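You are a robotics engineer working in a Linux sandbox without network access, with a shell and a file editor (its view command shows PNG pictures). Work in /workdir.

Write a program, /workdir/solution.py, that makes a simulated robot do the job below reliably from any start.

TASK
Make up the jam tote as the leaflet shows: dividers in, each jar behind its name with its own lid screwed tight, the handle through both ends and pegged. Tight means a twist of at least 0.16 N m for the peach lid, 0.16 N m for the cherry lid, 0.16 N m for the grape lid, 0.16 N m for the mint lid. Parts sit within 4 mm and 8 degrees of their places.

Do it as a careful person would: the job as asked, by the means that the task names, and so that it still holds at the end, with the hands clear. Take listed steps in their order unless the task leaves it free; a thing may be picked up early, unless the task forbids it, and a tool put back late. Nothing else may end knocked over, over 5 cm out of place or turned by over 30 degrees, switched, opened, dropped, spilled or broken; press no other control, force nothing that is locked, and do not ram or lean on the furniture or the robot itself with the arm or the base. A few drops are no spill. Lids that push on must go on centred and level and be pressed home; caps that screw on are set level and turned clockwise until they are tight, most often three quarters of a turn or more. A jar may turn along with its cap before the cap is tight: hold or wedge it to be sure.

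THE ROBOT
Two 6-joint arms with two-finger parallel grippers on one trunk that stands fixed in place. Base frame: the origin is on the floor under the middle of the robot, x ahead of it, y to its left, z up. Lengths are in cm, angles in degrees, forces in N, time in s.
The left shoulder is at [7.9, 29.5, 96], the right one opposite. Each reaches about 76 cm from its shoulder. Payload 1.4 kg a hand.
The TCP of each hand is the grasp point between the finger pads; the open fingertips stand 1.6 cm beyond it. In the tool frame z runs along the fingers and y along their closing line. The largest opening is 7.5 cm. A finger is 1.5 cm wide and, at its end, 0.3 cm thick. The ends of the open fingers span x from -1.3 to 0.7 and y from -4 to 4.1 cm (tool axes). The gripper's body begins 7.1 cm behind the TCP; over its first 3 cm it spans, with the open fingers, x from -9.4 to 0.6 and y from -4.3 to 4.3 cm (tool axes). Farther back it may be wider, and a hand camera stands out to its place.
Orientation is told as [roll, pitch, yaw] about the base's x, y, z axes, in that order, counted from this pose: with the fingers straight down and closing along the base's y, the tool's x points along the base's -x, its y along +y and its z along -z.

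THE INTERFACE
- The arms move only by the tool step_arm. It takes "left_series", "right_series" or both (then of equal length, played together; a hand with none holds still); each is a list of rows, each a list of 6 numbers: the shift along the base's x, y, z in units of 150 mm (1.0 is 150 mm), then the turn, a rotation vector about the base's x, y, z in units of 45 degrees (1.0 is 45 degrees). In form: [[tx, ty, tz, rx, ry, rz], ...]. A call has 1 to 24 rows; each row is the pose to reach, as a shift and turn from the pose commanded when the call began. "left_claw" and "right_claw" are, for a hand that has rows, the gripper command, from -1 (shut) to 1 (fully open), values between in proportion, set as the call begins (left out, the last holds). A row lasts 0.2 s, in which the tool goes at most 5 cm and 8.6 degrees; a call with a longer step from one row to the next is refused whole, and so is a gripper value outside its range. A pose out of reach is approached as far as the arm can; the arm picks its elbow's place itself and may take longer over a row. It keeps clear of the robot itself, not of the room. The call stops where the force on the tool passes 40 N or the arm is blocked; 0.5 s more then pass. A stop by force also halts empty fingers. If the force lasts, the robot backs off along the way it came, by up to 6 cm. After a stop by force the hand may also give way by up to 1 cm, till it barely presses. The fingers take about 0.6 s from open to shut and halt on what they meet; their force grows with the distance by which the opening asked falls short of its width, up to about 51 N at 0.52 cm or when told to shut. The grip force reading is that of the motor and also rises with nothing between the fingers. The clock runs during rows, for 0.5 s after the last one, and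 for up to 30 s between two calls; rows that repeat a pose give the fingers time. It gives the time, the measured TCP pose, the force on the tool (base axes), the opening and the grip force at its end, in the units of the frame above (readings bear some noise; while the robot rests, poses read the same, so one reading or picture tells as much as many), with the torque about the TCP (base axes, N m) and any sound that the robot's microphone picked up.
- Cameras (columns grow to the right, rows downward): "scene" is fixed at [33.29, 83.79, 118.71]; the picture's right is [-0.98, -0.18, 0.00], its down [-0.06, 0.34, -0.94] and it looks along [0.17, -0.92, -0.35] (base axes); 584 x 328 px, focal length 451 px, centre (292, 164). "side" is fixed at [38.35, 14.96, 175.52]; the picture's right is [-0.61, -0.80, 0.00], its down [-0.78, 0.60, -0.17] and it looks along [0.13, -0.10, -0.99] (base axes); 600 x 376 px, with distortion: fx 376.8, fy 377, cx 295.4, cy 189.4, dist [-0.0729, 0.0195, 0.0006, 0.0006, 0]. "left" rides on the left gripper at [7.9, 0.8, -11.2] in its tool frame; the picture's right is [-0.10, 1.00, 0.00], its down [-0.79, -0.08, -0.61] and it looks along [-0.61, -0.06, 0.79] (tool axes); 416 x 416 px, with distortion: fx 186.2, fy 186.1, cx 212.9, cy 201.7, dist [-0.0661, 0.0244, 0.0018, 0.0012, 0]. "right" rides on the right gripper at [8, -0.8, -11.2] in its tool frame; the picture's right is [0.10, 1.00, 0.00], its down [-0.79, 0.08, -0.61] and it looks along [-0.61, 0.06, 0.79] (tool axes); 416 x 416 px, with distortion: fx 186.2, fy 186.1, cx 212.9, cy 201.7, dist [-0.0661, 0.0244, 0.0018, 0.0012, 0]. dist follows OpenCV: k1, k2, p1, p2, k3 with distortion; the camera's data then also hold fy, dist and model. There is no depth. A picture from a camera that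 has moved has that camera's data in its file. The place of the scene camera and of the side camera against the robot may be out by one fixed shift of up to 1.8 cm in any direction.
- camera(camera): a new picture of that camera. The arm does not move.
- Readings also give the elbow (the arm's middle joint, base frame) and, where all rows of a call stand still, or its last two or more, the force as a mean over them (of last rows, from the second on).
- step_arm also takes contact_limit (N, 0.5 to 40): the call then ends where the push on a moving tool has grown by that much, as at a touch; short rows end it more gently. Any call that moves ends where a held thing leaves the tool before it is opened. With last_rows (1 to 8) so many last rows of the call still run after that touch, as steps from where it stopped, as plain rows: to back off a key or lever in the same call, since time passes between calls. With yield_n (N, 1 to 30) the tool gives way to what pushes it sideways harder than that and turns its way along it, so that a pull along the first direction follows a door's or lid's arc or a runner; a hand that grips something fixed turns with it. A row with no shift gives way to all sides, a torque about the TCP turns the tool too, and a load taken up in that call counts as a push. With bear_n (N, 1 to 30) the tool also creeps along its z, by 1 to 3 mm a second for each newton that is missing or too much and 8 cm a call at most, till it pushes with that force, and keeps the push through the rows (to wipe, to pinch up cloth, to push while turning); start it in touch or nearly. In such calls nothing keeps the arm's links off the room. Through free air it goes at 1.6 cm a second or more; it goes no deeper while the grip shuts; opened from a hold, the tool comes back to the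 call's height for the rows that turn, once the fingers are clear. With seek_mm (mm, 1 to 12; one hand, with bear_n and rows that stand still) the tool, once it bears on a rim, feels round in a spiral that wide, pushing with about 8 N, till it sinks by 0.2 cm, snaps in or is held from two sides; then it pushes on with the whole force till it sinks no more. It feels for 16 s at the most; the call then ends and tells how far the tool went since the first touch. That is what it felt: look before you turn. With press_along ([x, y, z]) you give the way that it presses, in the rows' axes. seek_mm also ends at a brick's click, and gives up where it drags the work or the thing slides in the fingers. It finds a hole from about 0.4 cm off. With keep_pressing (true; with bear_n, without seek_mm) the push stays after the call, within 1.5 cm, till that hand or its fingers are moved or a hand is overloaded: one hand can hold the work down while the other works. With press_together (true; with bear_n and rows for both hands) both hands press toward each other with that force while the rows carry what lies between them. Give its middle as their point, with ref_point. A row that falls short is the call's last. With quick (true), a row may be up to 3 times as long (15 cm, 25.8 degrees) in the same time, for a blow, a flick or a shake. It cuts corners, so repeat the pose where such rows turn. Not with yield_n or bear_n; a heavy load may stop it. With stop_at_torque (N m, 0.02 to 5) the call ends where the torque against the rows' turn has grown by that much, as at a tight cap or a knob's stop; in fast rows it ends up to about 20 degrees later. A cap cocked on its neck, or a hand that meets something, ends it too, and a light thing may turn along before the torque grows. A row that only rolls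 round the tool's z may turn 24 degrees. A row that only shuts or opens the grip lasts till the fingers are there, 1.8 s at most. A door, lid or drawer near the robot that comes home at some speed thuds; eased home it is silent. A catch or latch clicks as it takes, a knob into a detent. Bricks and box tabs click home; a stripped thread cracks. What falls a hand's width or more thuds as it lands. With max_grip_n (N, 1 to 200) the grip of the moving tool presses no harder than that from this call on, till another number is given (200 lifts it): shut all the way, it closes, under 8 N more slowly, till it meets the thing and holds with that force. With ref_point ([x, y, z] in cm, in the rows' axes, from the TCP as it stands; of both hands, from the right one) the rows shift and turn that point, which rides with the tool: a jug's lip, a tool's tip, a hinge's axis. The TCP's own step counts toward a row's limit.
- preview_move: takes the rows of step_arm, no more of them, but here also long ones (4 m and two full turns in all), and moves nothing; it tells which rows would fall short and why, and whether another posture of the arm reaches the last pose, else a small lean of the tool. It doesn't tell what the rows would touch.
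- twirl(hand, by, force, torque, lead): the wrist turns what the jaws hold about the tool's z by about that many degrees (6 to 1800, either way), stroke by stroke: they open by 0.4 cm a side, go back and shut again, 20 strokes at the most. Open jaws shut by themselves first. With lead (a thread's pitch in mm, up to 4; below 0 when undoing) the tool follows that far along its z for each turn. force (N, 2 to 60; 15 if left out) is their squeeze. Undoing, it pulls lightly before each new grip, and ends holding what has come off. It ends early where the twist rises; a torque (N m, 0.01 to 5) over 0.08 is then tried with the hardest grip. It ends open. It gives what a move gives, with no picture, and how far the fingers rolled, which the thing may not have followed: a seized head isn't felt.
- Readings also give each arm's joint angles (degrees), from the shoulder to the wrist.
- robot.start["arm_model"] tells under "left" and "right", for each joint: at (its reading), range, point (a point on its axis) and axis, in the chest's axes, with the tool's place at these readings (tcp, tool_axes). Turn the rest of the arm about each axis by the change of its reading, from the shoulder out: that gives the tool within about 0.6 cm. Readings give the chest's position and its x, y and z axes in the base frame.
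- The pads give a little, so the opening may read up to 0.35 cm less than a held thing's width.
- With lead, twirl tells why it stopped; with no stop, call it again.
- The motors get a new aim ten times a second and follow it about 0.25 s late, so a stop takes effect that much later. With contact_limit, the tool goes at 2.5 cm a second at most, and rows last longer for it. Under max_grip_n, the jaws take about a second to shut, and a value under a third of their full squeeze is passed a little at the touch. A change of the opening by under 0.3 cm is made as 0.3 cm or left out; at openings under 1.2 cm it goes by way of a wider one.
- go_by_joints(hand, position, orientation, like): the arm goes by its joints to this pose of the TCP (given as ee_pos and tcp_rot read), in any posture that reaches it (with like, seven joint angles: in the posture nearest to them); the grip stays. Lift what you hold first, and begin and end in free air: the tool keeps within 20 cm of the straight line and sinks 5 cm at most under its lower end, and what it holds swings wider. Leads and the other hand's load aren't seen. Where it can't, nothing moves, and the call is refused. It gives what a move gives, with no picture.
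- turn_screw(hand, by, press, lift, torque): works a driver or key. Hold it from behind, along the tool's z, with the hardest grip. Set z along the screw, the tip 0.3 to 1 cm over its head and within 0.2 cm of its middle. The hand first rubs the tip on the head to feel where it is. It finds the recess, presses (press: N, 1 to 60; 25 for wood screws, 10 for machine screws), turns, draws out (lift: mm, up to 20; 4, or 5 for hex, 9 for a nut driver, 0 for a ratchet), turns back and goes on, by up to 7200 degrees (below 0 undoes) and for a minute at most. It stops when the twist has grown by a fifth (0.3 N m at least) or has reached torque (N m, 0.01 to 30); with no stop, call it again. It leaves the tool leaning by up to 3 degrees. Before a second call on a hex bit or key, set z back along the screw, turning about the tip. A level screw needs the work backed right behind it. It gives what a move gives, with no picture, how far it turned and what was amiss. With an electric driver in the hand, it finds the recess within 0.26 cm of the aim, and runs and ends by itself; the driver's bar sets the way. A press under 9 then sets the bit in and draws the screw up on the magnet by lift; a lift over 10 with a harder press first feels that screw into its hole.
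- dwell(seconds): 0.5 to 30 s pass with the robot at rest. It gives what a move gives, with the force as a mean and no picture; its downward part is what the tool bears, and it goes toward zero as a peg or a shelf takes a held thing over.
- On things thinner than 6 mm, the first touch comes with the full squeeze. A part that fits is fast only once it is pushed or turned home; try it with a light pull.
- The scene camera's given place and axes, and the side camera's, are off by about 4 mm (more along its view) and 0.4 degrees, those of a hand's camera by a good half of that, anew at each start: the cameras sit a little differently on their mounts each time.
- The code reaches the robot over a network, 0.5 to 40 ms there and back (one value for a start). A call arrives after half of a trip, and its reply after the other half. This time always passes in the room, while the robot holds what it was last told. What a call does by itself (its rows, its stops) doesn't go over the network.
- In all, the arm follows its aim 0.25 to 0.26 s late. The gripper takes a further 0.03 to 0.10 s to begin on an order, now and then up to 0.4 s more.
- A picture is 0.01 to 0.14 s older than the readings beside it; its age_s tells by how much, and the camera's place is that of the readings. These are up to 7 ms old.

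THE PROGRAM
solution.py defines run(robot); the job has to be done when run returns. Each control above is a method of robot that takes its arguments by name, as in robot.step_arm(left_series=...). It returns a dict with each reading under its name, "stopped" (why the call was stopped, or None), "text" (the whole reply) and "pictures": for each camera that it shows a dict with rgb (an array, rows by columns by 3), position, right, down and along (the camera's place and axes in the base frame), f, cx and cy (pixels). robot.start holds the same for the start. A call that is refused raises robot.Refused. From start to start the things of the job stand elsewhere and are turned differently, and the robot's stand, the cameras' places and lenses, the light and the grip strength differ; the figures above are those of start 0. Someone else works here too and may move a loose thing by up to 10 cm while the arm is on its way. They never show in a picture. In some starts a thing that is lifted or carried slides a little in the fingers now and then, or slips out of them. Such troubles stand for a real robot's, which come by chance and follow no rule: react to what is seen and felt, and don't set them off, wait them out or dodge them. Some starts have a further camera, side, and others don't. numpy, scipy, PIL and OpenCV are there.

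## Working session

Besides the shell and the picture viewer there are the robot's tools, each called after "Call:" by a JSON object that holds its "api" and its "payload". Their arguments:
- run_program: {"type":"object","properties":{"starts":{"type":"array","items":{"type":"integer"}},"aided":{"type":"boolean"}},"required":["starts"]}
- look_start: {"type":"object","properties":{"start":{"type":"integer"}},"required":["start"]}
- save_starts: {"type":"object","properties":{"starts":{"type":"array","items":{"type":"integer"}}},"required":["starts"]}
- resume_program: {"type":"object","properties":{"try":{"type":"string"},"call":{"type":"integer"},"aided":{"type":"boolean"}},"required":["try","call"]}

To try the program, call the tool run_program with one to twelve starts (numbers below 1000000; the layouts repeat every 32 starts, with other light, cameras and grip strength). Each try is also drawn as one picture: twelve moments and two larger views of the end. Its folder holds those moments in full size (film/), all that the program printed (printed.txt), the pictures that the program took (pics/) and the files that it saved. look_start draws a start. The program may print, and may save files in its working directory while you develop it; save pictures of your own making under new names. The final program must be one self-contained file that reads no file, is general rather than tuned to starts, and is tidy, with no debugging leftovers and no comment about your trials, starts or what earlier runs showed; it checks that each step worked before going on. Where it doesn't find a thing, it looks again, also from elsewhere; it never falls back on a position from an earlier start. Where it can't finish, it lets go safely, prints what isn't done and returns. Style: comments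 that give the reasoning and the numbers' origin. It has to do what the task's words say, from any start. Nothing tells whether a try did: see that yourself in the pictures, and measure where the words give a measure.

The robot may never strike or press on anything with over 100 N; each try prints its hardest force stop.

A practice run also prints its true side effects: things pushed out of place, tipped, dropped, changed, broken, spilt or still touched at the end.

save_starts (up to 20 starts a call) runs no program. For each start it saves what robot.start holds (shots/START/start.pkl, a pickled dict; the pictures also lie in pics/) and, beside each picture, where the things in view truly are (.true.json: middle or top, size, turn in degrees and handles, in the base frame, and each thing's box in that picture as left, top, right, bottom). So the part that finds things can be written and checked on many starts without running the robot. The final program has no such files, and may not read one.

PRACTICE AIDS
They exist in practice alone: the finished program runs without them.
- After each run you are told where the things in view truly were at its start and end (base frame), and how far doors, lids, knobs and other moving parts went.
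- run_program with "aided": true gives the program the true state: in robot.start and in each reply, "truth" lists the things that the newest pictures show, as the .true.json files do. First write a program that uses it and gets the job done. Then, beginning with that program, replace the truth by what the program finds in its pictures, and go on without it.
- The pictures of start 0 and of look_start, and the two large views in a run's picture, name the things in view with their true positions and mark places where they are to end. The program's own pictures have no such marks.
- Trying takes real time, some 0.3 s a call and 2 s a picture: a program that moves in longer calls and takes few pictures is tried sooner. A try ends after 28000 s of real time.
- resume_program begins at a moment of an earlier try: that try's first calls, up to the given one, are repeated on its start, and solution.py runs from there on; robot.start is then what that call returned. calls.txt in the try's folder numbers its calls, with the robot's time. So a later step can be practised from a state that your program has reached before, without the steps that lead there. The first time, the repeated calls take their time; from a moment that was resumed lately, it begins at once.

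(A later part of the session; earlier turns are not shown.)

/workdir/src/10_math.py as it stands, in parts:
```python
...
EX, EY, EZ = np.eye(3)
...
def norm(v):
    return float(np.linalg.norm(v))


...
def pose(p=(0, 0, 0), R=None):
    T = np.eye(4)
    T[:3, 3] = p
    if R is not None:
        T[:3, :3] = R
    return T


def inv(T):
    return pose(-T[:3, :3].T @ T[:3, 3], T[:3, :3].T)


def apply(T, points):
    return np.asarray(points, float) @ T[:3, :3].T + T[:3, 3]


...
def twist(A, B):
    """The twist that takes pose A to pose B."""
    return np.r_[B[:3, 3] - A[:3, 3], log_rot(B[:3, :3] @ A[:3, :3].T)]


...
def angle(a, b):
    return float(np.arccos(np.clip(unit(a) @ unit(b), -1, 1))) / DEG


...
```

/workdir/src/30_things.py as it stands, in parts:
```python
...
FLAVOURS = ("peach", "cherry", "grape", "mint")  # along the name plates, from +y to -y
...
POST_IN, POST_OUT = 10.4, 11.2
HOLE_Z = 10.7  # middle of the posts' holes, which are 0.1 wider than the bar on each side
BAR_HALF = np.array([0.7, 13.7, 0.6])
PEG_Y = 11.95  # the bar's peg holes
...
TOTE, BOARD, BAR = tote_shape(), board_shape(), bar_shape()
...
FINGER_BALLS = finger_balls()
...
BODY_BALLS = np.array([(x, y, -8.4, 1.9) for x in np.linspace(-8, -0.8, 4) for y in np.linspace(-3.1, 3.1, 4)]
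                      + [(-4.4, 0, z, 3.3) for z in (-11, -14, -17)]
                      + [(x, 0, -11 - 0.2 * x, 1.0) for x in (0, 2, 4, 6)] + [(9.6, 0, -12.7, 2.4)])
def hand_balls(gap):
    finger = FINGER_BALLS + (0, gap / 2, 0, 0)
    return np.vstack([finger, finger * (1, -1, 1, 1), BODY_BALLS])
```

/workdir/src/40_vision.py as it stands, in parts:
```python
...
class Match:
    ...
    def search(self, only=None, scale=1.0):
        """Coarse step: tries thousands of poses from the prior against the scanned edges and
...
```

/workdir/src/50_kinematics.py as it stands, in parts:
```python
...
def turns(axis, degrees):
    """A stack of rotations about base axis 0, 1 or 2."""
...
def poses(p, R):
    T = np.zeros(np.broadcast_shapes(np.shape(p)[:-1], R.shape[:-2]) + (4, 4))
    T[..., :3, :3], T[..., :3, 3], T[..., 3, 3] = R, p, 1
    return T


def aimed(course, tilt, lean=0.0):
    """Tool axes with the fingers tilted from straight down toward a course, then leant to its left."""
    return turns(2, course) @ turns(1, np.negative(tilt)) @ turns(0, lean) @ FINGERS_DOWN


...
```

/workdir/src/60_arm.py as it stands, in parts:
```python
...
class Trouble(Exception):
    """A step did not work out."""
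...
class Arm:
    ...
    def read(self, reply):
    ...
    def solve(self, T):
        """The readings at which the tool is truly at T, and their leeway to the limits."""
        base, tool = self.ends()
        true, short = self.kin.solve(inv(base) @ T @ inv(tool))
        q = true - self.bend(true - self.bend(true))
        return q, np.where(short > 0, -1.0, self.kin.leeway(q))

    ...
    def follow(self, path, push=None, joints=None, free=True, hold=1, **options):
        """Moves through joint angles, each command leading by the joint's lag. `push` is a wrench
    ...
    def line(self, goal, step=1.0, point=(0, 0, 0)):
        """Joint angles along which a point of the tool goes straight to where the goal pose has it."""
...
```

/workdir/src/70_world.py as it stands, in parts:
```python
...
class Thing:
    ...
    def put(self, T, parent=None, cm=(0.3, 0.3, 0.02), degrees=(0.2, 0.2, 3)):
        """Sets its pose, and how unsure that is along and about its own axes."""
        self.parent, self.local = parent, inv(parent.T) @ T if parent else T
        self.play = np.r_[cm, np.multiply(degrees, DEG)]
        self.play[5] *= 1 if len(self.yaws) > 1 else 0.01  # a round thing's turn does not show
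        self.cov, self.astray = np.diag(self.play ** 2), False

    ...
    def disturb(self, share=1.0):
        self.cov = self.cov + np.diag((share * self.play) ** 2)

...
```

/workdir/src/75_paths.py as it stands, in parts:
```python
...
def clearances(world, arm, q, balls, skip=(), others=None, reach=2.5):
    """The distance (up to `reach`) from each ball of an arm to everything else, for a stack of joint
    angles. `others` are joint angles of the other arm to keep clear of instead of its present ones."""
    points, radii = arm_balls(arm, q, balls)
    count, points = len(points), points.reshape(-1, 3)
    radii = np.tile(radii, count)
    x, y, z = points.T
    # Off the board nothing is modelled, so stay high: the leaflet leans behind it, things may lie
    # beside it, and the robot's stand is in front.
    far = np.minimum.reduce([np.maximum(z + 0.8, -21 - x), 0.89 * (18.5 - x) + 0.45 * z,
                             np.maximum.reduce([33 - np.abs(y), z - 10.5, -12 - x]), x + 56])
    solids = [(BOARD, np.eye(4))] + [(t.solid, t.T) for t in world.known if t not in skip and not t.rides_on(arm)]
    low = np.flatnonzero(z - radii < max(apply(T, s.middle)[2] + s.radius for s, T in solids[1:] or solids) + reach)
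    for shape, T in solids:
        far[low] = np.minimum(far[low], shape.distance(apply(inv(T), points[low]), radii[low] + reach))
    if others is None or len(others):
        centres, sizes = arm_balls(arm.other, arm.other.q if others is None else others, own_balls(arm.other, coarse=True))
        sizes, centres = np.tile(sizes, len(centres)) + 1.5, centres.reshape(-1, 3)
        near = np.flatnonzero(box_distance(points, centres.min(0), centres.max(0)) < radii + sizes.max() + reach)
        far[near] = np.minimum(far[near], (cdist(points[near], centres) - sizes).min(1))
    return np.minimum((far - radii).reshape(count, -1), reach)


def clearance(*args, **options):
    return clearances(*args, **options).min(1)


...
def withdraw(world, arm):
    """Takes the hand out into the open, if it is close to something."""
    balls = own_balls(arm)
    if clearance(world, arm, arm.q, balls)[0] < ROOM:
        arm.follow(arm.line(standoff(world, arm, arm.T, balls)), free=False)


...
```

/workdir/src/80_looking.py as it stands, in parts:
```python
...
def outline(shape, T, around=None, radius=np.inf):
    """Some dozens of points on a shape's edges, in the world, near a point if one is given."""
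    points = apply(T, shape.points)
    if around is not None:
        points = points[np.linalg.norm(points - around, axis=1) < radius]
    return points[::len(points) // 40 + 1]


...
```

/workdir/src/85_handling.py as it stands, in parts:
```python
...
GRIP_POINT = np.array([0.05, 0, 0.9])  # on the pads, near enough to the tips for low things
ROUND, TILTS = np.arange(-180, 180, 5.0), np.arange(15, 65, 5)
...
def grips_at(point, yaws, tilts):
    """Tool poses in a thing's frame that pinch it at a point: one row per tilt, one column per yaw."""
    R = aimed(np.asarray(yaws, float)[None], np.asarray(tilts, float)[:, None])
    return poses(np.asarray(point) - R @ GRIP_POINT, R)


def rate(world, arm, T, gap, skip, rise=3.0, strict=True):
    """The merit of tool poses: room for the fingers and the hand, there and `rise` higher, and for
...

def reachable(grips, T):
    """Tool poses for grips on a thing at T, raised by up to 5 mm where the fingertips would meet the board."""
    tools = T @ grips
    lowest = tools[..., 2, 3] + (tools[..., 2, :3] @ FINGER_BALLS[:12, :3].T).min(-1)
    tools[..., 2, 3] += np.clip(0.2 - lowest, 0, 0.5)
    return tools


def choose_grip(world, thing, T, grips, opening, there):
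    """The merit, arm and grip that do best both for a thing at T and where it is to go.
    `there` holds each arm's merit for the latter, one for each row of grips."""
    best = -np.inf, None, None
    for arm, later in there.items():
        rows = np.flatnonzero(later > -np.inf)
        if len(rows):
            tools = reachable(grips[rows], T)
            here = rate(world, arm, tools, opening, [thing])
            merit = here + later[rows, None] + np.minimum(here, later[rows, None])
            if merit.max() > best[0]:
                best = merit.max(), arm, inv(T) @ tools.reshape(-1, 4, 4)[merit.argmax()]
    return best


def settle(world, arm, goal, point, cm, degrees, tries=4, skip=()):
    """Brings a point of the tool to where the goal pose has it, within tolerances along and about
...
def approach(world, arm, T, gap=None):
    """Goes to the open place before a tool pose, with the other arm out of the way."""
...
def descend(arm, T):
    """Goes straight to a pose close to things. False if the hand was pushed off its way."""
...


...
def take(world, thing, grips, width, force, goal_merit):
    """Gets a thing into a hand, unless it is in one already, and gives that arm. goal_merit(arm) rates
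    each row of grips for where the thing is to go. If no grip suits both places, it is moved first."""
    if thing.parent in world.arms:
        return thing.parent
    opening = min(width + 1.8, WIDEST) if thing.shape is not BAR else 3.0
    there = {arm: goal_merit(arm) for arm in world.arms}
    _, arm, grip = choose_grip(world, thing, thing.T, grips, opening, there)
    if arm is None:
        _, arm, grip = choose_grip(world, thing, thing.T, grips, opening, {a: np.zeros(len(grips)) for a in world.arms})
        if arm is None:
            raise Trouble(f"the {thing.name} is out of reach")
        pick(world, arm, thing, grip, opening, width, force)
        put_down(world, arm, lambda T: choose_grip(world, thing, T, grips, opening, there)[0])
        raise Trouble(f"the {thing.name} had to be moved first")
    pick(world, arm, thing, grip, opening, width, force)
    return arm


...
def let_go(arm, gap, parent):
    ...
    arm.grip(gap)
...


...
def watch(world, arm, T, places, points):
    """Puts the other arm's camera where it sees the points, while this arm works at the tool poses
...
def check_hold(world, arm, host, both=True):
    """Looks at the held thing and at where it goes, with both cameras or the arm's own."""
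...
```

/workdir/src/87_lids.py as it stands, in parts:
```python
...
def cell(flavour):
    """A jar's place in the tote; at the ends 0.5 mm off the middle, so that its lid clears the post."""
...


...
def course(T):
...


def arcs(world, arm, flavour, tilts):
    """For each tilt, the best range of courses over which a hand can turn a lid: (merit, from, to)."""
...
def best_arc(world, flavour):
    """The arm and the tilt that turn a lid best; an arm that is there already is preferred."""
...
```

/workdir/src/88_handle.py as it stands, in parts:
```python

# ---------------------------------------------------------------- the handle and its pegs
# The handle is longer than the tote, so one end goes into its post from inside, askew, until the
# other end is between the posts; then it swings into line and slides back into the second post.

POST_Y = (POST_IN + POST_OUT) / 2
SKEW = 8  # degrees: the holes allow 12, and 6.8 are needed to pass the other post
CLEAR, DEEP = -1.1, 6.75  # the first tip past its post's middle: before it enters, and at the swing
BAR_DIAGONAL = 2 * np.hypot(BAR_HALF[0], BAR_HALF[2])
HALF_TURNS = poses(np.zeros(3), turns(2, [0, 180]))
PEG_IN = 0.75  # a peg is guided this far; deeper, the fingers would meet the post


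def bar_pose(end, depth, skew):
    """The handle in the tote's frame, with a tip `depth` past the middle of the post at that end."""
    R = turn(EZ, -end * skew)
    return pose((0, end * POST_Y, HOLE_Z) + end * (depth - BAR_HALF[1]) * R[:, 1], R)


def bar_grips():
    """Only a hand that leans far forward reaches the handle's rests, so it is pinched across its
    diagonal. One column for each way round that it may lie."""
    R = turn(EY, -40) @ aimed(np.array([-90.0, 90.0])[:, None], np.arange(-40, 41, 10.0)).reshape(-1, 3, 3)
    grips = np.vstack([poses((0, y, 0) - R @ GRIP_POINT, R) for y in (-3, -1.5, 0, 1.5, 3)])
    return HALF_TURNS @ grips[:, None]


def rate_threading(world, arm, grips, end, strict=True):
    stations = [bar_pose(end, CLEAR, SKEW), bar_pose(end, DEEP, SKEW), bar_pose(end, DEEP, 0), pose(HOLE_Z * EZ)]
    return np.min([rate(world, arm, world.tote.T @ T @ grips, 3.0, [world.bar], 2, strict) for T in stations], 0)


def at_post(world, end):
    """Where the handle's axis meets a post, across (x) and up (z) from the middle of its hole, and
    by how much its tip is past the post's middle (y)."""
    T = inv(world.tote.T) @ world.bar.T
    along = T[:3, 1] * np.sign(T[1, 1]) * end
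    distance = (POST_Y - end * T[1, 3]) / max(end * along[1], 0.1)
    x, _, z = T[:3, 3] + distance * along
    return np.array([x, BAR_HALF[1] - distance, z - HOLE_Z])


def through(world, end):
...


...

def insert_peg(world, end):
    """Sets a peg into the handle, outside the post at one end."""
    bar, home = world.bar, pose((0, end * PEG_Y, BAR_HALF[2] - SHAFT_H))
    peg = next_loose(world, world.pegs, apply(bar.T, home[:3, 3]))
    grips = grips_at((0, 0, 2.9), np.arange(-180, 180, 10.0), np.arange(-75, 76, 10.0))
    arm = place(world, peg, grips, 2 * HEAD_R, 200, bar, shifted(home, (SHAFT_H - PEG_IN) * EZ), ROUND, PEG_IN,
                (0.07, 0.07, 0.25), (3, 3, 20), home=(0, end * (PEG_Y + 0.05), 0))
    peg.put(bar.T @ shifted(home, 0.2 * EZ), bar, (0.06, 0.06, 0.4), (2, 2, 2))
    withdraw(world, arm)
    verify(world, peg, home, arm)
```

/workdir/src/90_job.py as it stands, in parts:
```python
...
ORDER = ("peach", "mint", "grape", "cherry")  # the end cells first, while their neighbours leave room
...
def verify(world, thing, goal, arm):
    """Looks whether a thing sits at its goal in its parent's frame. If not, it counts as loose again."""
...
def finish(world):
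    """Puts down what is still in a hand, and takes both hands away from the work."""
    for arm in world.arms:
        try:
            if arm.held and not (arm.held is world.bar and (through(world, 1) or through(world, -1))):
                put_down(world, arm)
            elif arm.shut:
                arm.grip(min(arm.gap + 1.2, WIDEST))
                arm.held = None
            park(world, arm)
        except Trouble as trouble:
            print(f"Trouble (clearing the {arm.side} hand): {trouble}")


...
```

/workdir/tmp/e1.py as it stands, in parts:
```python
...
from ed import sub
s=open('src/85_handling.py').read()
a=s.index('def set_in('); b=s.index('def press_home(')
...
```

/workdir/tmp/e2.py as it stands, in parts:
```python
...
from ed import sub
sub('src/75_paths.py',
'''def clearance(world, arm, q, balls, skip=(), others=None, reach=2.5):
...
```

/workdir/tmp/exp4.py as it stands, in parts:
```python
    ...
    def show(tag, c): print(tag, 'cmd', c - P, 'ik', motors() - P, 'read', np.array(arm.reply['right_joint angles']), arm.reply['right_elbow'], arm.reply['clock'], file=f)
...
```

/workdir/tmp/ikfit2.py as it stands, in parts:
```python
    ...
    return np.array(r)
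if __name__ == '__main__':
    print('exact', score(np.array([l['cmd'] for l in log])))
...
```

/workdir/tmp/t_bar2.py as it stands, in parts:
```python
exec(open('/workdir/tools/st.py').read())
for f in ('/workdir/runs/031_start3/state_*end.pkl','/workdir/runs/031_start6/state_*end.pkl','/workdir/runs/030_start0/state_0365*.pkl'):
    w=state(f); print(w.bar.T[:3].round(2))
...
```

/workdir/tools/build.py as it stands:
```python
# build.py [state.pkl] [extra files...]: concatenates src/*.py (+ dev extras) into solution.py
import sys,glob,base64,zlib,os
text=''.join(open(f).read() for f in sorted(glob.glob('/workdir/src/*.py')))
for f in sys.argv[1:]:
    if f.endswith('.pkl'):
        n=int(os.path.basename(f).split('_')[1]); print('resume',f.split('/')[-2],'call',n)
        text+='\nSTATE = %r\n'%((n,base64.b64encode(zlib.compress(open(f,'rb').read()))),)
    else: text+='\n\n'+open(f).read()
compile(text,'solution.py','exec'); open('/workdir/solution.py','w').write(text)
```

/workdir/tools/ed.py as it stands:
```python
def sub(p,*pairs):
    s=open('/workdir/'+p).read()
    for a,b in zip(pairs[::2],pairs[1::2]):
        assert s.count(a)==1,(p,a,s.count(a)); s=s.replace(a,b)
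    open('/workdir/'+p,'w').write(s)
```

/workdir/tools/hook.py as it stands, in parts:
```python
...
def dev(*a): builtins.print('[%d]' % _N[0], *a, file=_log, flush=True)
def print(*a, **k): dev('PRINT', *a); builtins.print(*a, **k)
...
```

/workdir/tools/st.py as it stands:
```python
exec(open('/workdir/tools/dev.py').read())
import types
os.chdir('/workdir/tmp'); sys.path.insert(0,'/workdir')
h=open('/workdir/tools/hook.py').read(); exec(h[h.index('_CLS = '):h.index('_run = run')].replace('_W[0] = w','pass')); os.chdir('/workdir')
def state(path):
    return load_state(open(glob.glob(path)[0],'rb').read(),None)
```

View /workdir/tmp/m.jpg

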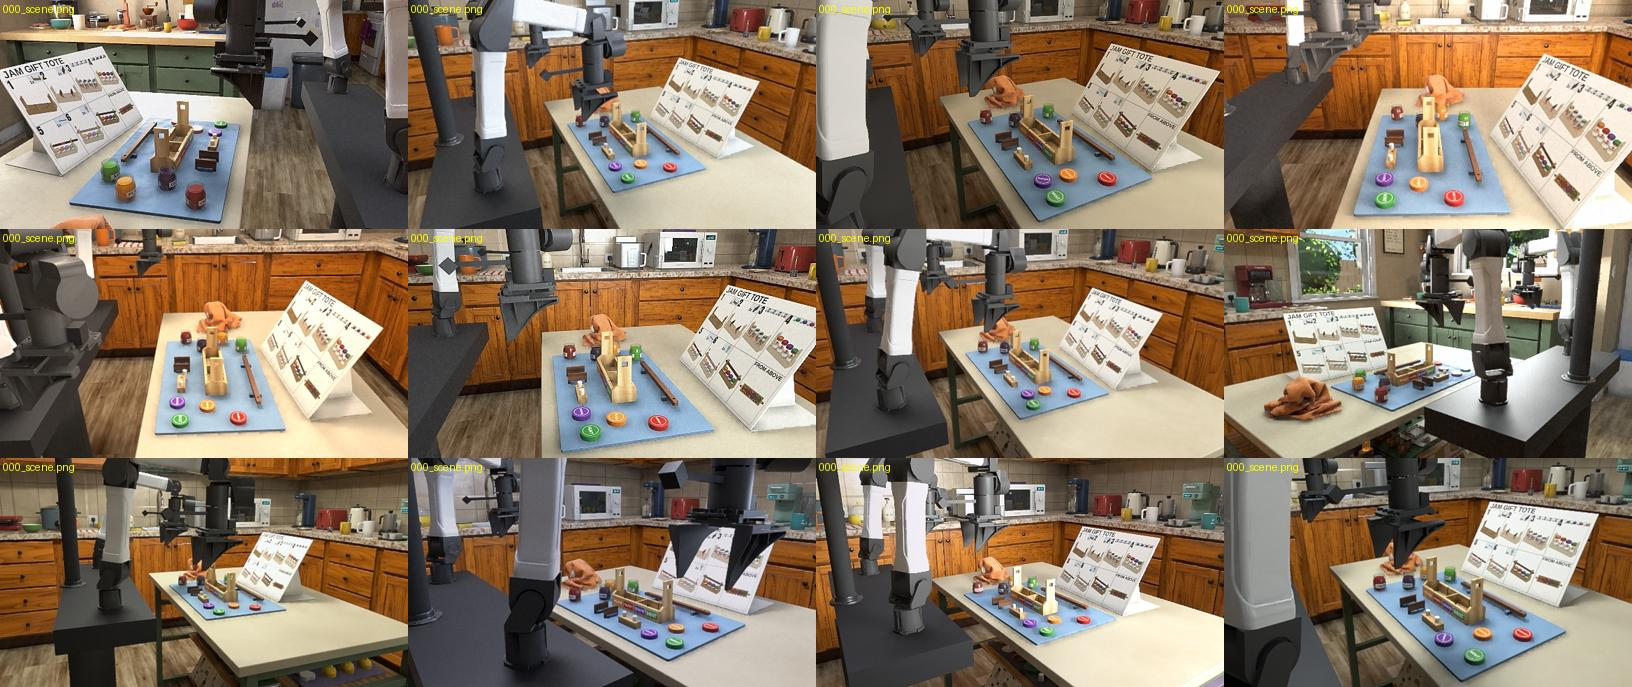

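```bash
cd /workdir; cat > tmp/e4.py <<'E'
import sys; sys.path.insert(0,'tools')
from ed import sub
s=open('src/88_handle.py').read()
b=s.index('def insert_peg')
s='''

# ---------------------------------------------------------------- the handle and its pegs
# The handle is held by one end and pushed in from outside, through the near post and then the far
# one. Places along that way are given as how far the handle's middle is from the tote's.

POST_Y = (POST_IN + POST_OUT) / 2
BEFORE_NEAR, BEFORE_FAR = BAR_HALF[1] + POST_OUT + 0.7, BAR_HALF[1] - POST_IN + 0.7
BAR_DIAGONAL, BAR_OPENING = 2 * np.hypot(BAR_HALF[0], BAR_HALF[2]), 2.9
HALF_TURNS = poses(np.zeros(3), turns(2, [0, 180]))
PEG_IN = 0.75  # a peg is guided this far; deeper, the fingers would meet the post


def bar_pose(y):
    return pose((0, y, HOLE_Z))


def bar_grips():
    """Only a hand that leans far forward reaches the handle's rests, so it is pinched across its
    diagonal, 1 cm from an end. One column for each way round that it may lie."""
    R = turns(1, [-33, -40, -47])[:, None, None] @ aimed(np.array([-90.0, 90.0])[:, None], np.arange(-50, 51, 5.0))
    R = R.reshape(-1, 3, 3)
    grips = np.vstack([poses((0, k * (BAR_HALF[1] - 1), 0) - R @ GRIP_POINT, R) for k in (-1, 1)])
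    return HALF_TURNS @ grips[:, None]


def rate_threading(world, arm, grips, strict=True):
    """The merit of grips for the whole way in, from the side on which they hold the handle."""
    sides = np.sign(grips[..., 1, 3])
    return np.min([rate(world, arm, world.tote.T @ poses(np.multiply.outer(y * sides, EY) + HOLE_Z * EZ, np.eye(3)) @ grips,
                        BAR_OPENING, [world.bar], 2, strict) for y in (0, BEFORE_NEAR / 2, BEFORE_NEAR)], 0)


def at_post(world, end):
    """How far the handle's axis passes from the middle of a post's hole, and whether it is in it."""
    T = inv(world.tote.T) @ world.bar.T
    distance = (end * POST_Y - T[1, 3]) / (T[1, 1] + 1e-9)
    miss = norm(T[:3, 3] + distance * T[:3, 1] - (0, end * POST_Y, HOLE_Z))
    return miss, miss < 0.5 and abs(distance) < BAR_HALF[1]


def slide(world, arm, T, tolerance):
    """Moves the held handle to pose T (tote's frame), asking for more where friction holds it back."""
    bar, extra = world.bar, 0.0
    goal = world.tote.T @ T
    for _ in range(3):
        arm.follow(arm.line(goal @ pose(extra * EY) @ inv(bar.local), 0.6), free=False, hold=2)
        short = -apply(inv(goal), bar.T[:3, 3])[1]
        if abs(short) < tolerance:
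            break
        extra = np.clip(extra * (extra * short > 0) + 0.6 * short, -1, 1)
    world.tote.disturb(0.7)


def thread_bar(world):
    """Puts the handle through both posts. Each move is chosen from what the last pictures show."""
    bar, tote, grips = world.bar, world.tote, bar_grips()
    arm = take(world, bar, grips, BAR_DIAGONAL, 200, lambda arm: rate_threading(world, arm, grips).max(1))
    entered = at_post(world, 1)[1] or at_post(world, -1)[1]
    flip = HALF_TURNS[int(bar.T[:3, 1] @ tote.T[:3, 1] < 0) if entered else
                      rate_threading(world, arm, HALF_TURNS @ inv(bar.local), False).argmax()]
    side = np.sign((flip @ inv(bar.local))[1, 3])
    at = lambda y: bar_pose(side * y) @ flip
    tool = lambda y: tote.T @ at(y) @ inv(bar.local)

    def watch_post(end, ys):
        hole = apply(tote.T, (0, end * POST_Y, HOLE_Z))
        watch(world, arm, tote.T @ at(ys[0]), [*map(tool, ys), arm.T],
              np.vstack([outline(shape, T, hole, 2.7) for shape, T in ((TOTE, tote.T), (BAR, tote.T @ at(ys[0])))]))
        return end

    if not entered:
        approach(world, arm, tool(BEFORE_NEAR))
    watched = None
    for _ in range(24):
        end = -side if at_post(world, side)[1] else side
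        if watched != end:
            watched = watch_post(end, [BEFORE_NEAR, BEFORE_NEAR - 3] if end == side else [BEFORE_FAR, 0, 10, 20])
        check_hold(world, arm, tote)
        (near, in_near), (far, in_far) = at_post(world, side), at_post(world, -side)
        y = side * apply(inv(tote.T), bar.T[:3, 3])[1]
        dev('bar', side, 'near %.2f far %.2f y %.2f' % (near, far, y), twist(tote.T @ at(y), bar.T) * _TW, arm.gap, arm.force)
        tip = apply(bar.local @ flip, -side * BAR_HALF * EY)
        if in_near and in_far:
            if abs(y) < 0.09:
                break
            slide(world, arm, at(0), 0.08)
        elif not in_near:
            if near < 0.2 and abs(y - BEFORE_NEAR) < 0.55:
                slide(world, arm, at(BEFORE_NEAR - 2.6), 0.6)
            else:
                if norm(twist(arm.T, tool(BEFORE_NEAR))[:3]) > 0.6:
                    descend(arm, tool(BEFORE_NEAR))
                settle(world, arm, tool(BEFORE_NEAR), tip, (0.12, 0.3, 0.12), (0.7, 2.5, 0.7), 4)
        elif far < 0.22 and abs(y - BEFORE_FAR) < 0.55:
            slide(world, arm, at(BEFORE_FAR - 2.4), 0.6)
        else:
            slide(world, arm, at(max(y - 10.5, BEFORE_FAR)), 0.5)
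    if not (at_post(world, 1)[1] and at_post(world, -1)[1]):
        raise Trouble("the handle does not go through the posts")
    let_go(arm, BAR_OPENING, tote)
    bar.put(tote.T @ pose((0, bar.local[1, 3], HOLE_Z - 0.1)), tote, (0.06, 0.2, 0.04), (0.2, 1.5, 0.3))
    withdraw(world, arm)
    verify(world, bar, bar_pose(0), arm)


'''+s[b:]
open('src/88_handle.py','w').write(s)
sub('src/90_job.py','(through(world, 1) or through(world, -1))','(at_post(world, 1)[1] or at_post(world, -1)[1])')
sub('src/85_handling.py','def reachable(grips, T):','def reachable(grips, T, opening):','''    tools = T @ grips
    lowest = tools[..., 2, 3] + (tools[..., 2, :3] @ FINGER_BALLS[:12, :3].T).min(-1)
''','''    tools, tips = T @ grips, hand_balls(opening)
    lowest = tools[..., 2, 3] + (tools[..., 2, :3] @ tips[tips[:, 2] > 0.5, :3].T).min(-1)
''','reachable(grips[rows], T)','reachable(grips[rows], T, opening)','if thing.shape is not BAR else 3.0','if thing.shape is not BAR else BAR_OPENING')
sub('src/75_paths.py','''    # Off the board nothing is modelled, so stay high: the leaflet leans behind it, things may lie
    # beside it, and the robot's stand is in front.''','''    # Off the board nothing is modelled, so stay high: the leaflet leans behind it, a heap of cloth
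    # may lie on its left, and the robot's stand is in front.''','np.maximum.reduce([33 - np.abs(y), z - 10.5, -12 - x])','np.maximum.reduce([33 - np.abs(y), z - np.where(y > 0, 10.5, 2), -12 - x])')
E
python3 tmp/e4.py
cat > tmp/t_bar.py <<'E'
exec(open('/workdir/tools/st.py').read())
import time
def lay(y0):
    w=state('/workdir/runs/030_start0/state_0365*.pkl')
    print('base y',inv(w.left.base)[1,3])
    d=y0-inv(w.left.base)[1,3]
    for a in w.arms: a.base=pose((0,-d,0))@a.base
    for f in FLAVOURS: w.lids[f].put(w.jars[f].T@pose((0,0,4.3)),w.jars[f])
    return w
def ct(T):
    return 'c%.0f t%.0f'%(course(T),angle(T[:3,2],-EZ))
if __name__=='__main__':
  for y0 in (6,1,-4,-9):
    w=lay(y0); t0=time.time(); g=bar_grips()
    there={a:rate_threading(w,a,g).max(1) for a in w.arms}
    print(y0,[np.isfinite(v).sum() for v in there.values()], time.time()-t0)
    m,arm,grip=choose_grip(w,w.bar,w.bar.T,g,BAR_OPENING,there)
    if arm:
        T=w.bar.T@grip; q=arm.solve(T)[0]
        print(' merit %.1f'%m,arm.side,'z',grip[:3,2],'y',grip[:3,1],grip[:3,3],'q',q.round(), rate_threading(w,arm,HALF_TURNS@grip), clearance(w,arm,q,BODY_BALLS,[w.bar],[]), clearance(w,arm,q,hand_balls(2.9),[w.bar],[]))
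        for y in (0,12,25.6): q=arm.solve(w.tote.T@bar_pose(-y)@grip)[0]; print('   ',q.round(),clearance(w,arm,q,hand_balls(2.9),[w.bar],[]))
    w.bar.put(w.tote.T@pose((0,0,10.6)),w.tote)
    g=grips_at((0, 0, 2.9), np.arange(-180, 180, 10.0), np.arange(-75, 76, 10.0))
    for end in (1,-1):
        goal=w.bar.T@pose((0,end*PEG_Y,0.6-PEG_IN)); t0=time.time()
        there={a:rate(w,a,goal@g,2.1,[],1.35) for a in w.arms}
        for a in w.arms: print(' ',end,a.side,*[ '%d:%.1f@%d'%(t,r.max(),r.argmax()*10-180) for t,r in zip(range(-75,76,10),there[a]) if r.max()>-99])
        there={a:v.max(1) for a,v in there.items()}
        m,arm,grip=choose_grip(w,w.pegs[0],w.pegs[0].T,g,3.1,there); print('  peg %.1f'%m,arm.side,ct(grip),time.time()-t0)
    for f in ORDER: a,t=best_arc(w,f); print('  ',f,a.side,t,arcs(w,a,f,[t]),end='')
    print()
E
OMP_NUM_THREADS=1 python3 tmp/t_bar.py
```

```text
base y 5.599999999999767
6 [np.int64(0), np.int64(50)] 0.8204171657562256
 merit 5.1 right z [ 0.53  0.57 -0.63] y [-0.77  0.   -0.64] [ -0.49 -13.18   0.75] q [ 14. -30.  64.   6. -27. -74.] [2.06 -inf] [1.99] [0.2]
    [ 23. -59.  95.   2. -21. -68.] [0.55]
    [  7. -64. 102.   5. -33. -81.] [2.5]
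    [ -14.  -62.   96.   21.  -45. -101.] [2.5]
  1 left -65:1.2@100 -55:1.5@100 -45:1.6@100 -35:1.4@100 -25:1.3@100 -15:0.8@100 25:0.8@-60 35:1.3@-70 45:1.4@-70 55:1.4@-80 65:1.3@50 75:1.1@50
  1 right 65:1.2@50 75:1.6@60
  peg 5.1 right c0 t75 0.35211944580078125
  -1 left 45:0.7@-60 55:1.5@-70 65:1.7@-70 75:1.7@-60
  -1 right -65:1.1@-90 -55:1.2@-90 -45:1.2@-90 -35:1.0@-90 35:1.0@70 45:1.4@80 55:1.6@80 65:1.5@80 75:1.1@90
  peg 5.3 left c-20 t65 0.3036842346191406Traceback (most recent call last):
  File "/workdir/tmp/t_bar.py", line 30, in <module>
    for f in ORDER: a,t=best_arc(w,f); print('  ',f,a.side,t,arcs(w,a,f,[t]),end='')
                        ~~~~~~~~^^^^^
  File "/workdir/src/87_lids.py", line 139, in best_arc
    raise Trouble(f"no room to turn the {flavour} lid")
Trouble: no room to turn the peach lid
```

```bash
cd /workdir; python3 - <<'E'
s=open('tmp/t_bar.py').read()
s=s.replace("    for f in ORDER: a,t=best_arc(w,f); print('  ',f,a.side,t,arcs(w,a,f,[t]),end='')\n    print()\n","")
s=s.replace("(6,1,-4,-9)","(1,-4,-9)").replace("        for a in w.arms: print(' ',end,a.side,","        for a in (): print(' ',end,a.side,")
open('tmp/t_bar.py','w').write(s)
E
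cat > tmp/t_lid.py <<'E'
__name__='x'; exec(open('/workdir/tmp/t_bar.py').read())
for y0 in (6,1,-4,-9):
    w=lay(y0); print(y0)
    for f in FLAVOURS:
        w.jars[f].put(w.tote.T@cell(f),w.tote); w.lids[f].parent=w.lids[f].local=None
    for f in ORDER:
        w.lids[f].put(w.jars[f].T@pose((0,0,4.3)),w.jars[f])
        for a in w.arms: print('  ',f,a.side,*['t%d %.1f %d..%d'%(t,*r) for t,r in zip(TILTS,arcs(w,a,f,TILTS)) if r[0]>-99],sep=' | ')
E
OMP_NUM_THREADS=1 python3 tmp/t_bar.py; OMP_NUM_THREADS=1 python3 tmp/t_lid.py
```

```text
base y 5.599999999999767
1 [np.int64(0), np.int64(49)] 0.8702540397644043
 merit 4.7 right z [ 0.53  0.57 -0.63] y [-0.77  0.   -0.64] [ -0.49 -13.18   0.75] q [  8. -32.  68.   7. -31. -78.] [1.69 -inf] [1.99] [0.2]
    [ 17. -62. 100.   2. -26. -72.] [0.55]
    [ -1. -64. 102.   9. -38. -87.] [2.5]
    [ -21.  -58.   89.   31.  -49. -110.] [2.5]
  peg 5.2 right c-10 t75 0.3642563819885254
  peg 5.2 left c-10 t75 0.4033820629119873
base y 5.599999999999767
-4 [np.int64(0), np.int64(46)] 0.8564023971557617
 merit 4.8 right z [ 0.54 -0.09 -0.84] y [ 0.84 -0.    0.54] [ -0.49 -12.67   0.76] q [  7. -31.  58.  28.   6. 100.] [1.93 -inf] [2.05] [0.29]
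    [ 14. -62.  90.  27.  10. 106.] [0.82]
    [ -3. -64.  95.  23.   1.  91.] [2.5]
    [-22. -58.  86.  27.  -9.  75.] [2.5]
  peg 5.3 right c10 t65 0.29738688468933105
  peg 5.2 left c-10 t75 0.4240994453430176
base y 5.599999999999767
-9 [np.int64(0), np.int64(42)] 0.8512899875640869
 merit 5.3 right z [ 0.54 -0.09 -0.84] y [ 0.84 -0.    0.54] [ -0.49 -12.67   0.76] q [  1. -32.  60.  26.   4.  95.] [2.15 -inf] [2.05] [0.29]
    [  7. -64.  94.  24.   6.  99.] [0.82]
    [-10. -63.  93.  23.  -3.  85.] [2.5]
    [-28. -54.  79.  30. -12.  69.] [2.5]
  peg 5.2 right c0 t65 0.2684645652770996
  peg 5.0 right c90 t35 0.41277408599853516
base y 5.599999999999767
6
   | peach | left | t40 1.4 60..52 | t45 1.8 60..50 | t50 1.7 60..50
   | peach | right | t45 1.2 57..50 | t50 2.4 72..50 | t55 2.2 72..55
   | mint | left | t35 2.1 -57..-72 | t40 2.6 -52..-72 | t45 2.9 -47..-75 | t50 2.8 -47..-72 | t55 2.7 -47..-70 | t60 2.5 -50..-67
   | mint | right
   | grape | left | t25 2.9 -25..-57 | t30 3.4 -22..-67 | t35 3.5 -17..-70 | t40 3.6 -22..-72 | t45 3.6 -20..-75 | t50 3.6 -20..-75 | t55 3.6 -20..-72 | t60 3.5 -20..-70
   | grape | right | t30 2.1 55..35 | t35 2.9 72..35 | t60 1.1 -20..-27
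   | cherry | left | t20 2.8 -30..-62 | t25 3.2 -30..-72 | t30 3.2 -35..-72 | t35 3.1 -32..-72 | t40 2.1 47..32 | t45 1.5 50..40 | t50 1.5 50..40
   | cherry | right | t40 2.9 67..32 | t45 3.0 72..40 | t50 3.1 75..40 | t55 2.5 75..55 | t60 2.1 72..57
base y 5.599999999999767
1
   | peach | left
   | peach | right | t40 2.1 67..52 | t45 2.7 72..50 | t50 2.7 75..50 | t55 2.3 72..55
   | mint | left | t40 2.2 -52..-67 | t45 2.7 -47..-72 | t50 2.7 -47..-70 | t55 2.7 -47..-70 | t60 2.5 -50..-67
   | mint | right
   | grape | left | t30 2.7 -25..-55 | t35 3.4 -17..-70 | t40 3.5 -20..-72 | t45 3.6 -25..-72 | t50 3.6 -20..-75 | t55 3.6 -20..-72 | t60 3.5 -20..-70
   | grape | right | t25 2.7 62..32 | t30 3.1 72..37 | t35 3.1 75..35 | t40 1.6 -20..-30 | t45 1.9 -20..-32 | t50 2.0 -20..-35 | t55 2.1 -20..-35 | t60 2.0 -20..-35
   | cherry | left | t25 2.7 -30..-60 | t30 3.1 -35..-72 | t35 3.0 -32..-72
   | cherry | right | t30 2.2 52..32 | t35 3.1 70..32 | t40 3.2 72..32 | t45 3.2 75..40 | t50 3.1 75..42 | t55 2.5 75..55 | t60 2.1 72..57
base y 5.599999999999767
-4
   | peach | left
   | peach | right | t35 1.9 72..60 | t40 2.7 75..52 | t45 2.9 75..50 | t50 2.8 75..50 | t55 2.3 72..55
   | mint | left | t45 1.8 -47..-60 | t50 2.5 -47..-70 | t55 2.7 -47..-70 | t60 2.5 -50..-67
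   | mint | right | t40 1.3 -50..-57 | t45 1.7 -47..-57 | t50 1.7 -47..-57 | t55 1.6 -47..-57 | t60 1.3 -47..-55
   | grape | left | t35 2.3 -25..-47 | t40 3.3 -22..-67 | t45 3.5 -20..-72 | t50 3.6 -25..-72 | t55 3.5 -20..-72 | t60 3.5 -20..-70
   | grape | right | t20 2.8 65..32 | t25 3.2 72..32 | t30 3.2 72..37 | t35 3.1 75..35 | t40 2.6 -20..-42 | t45 2.7 -20..-45 | t50 2.8 -20..-45 | t55 2.7 -20..-45 | t60 2.6 -20..-45
   | cherry | left | t30 2.4 -32..-57 | t35 2.9 -32..-72
   | cherry | right | t25 2.7 60..30 | t30 3.1 70..32 | t35 3.3 72..32 | t40 3.3 75..32 | t45 3.2 75..42 | t50 3.1 77..40 | t55 2.5 75..55 | t60 2.1 72..57
base y 5.599999999999767
-9
   | peach | left
   | peach | right | t30 1.8 77..65 | t35 2.4 77..60 | t40 2.8 77..52 | t45 2.9 75..52 | t50 2.8 75..50 | t55 2.3 72..55
   | mint | left | t55 2.2 -47..-65 | t60 2.4 -47..-67
   | mint | right | t30 1.3 -62..-70 | t35 1.9 -57..-70 | t40 2.4 -50..-70 | t45 2.5 -47..-67 | t50 2.4 -47..-65 | t55 2.4 -47..-65 | t60 2.1 -47..-65
   | grape | left | t45 3.0 -27..-62 | t50 3.4 -25..-70 | t55 3.4 -20..-70 | t60 3.5 -20..-70
   | grape | right | t15 3.0 70..32 | t20 3.3 72..32 | t25 3.3 72..32 | t30 3.2 72..37 | t35 3.2 -17..-55 | t40 3.1 -20..-55 | t45 3.1 -20..-55 | t50 3.1 -20..-55 | t55 3.1 -20..-55 | t60 3.1 -20..-55
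   | cherry | left | t35 1.9 -32..-52
   | cherry | right | t20 2.9 65..30 | t25 3.2 70..30 | t30 3.2 70..35 | t35 3.3 72..35 | t40 3.3 75..32 | t45 3.2 75..42 | t50 3.1 77..40 | t55 2.5 75..55 | t60 2.1 72..57
```

```bash
cd /workdir; cat > tools/variant.py <<'E'
# variant.py "start:regex" ... -> tmp/x_var.py, which limits to_do() to matching steps for those starts (0..31)
import sys,pickle
V={}
for a in sys.argv[1:]:
    ss,r=a.split(':',1)
    for s in ss.split(','):
        st=pickle.load(open(f'/workdir/shots/{s}/start.pkl','rb')); V[tuple(list(st['left_ee_pos'])+list(st['right_ee_pos']))]=r
open('/workdir/tmp/x_var.py','w').write('''import re
_V=%r
_to_do=to_do
def to_do(world):
    st=world.robot.start; k=np.r_[st['left_ee_pos'],st['right_ee_pos']]
    r=_V[min(_V,key=lambda v: norm(k-v))]
    return [s for s in _to_do(world) if re.search(r,s[0])]
'''%V)
E
python3 tools/variant.py "0,4,5,8,9,11,14:handle" "1,2,6:peach" "3:mint" "7:grape"; python3 tools/build.py tools/hook.py tmp/x_var.py
```

```text
(no output)
```

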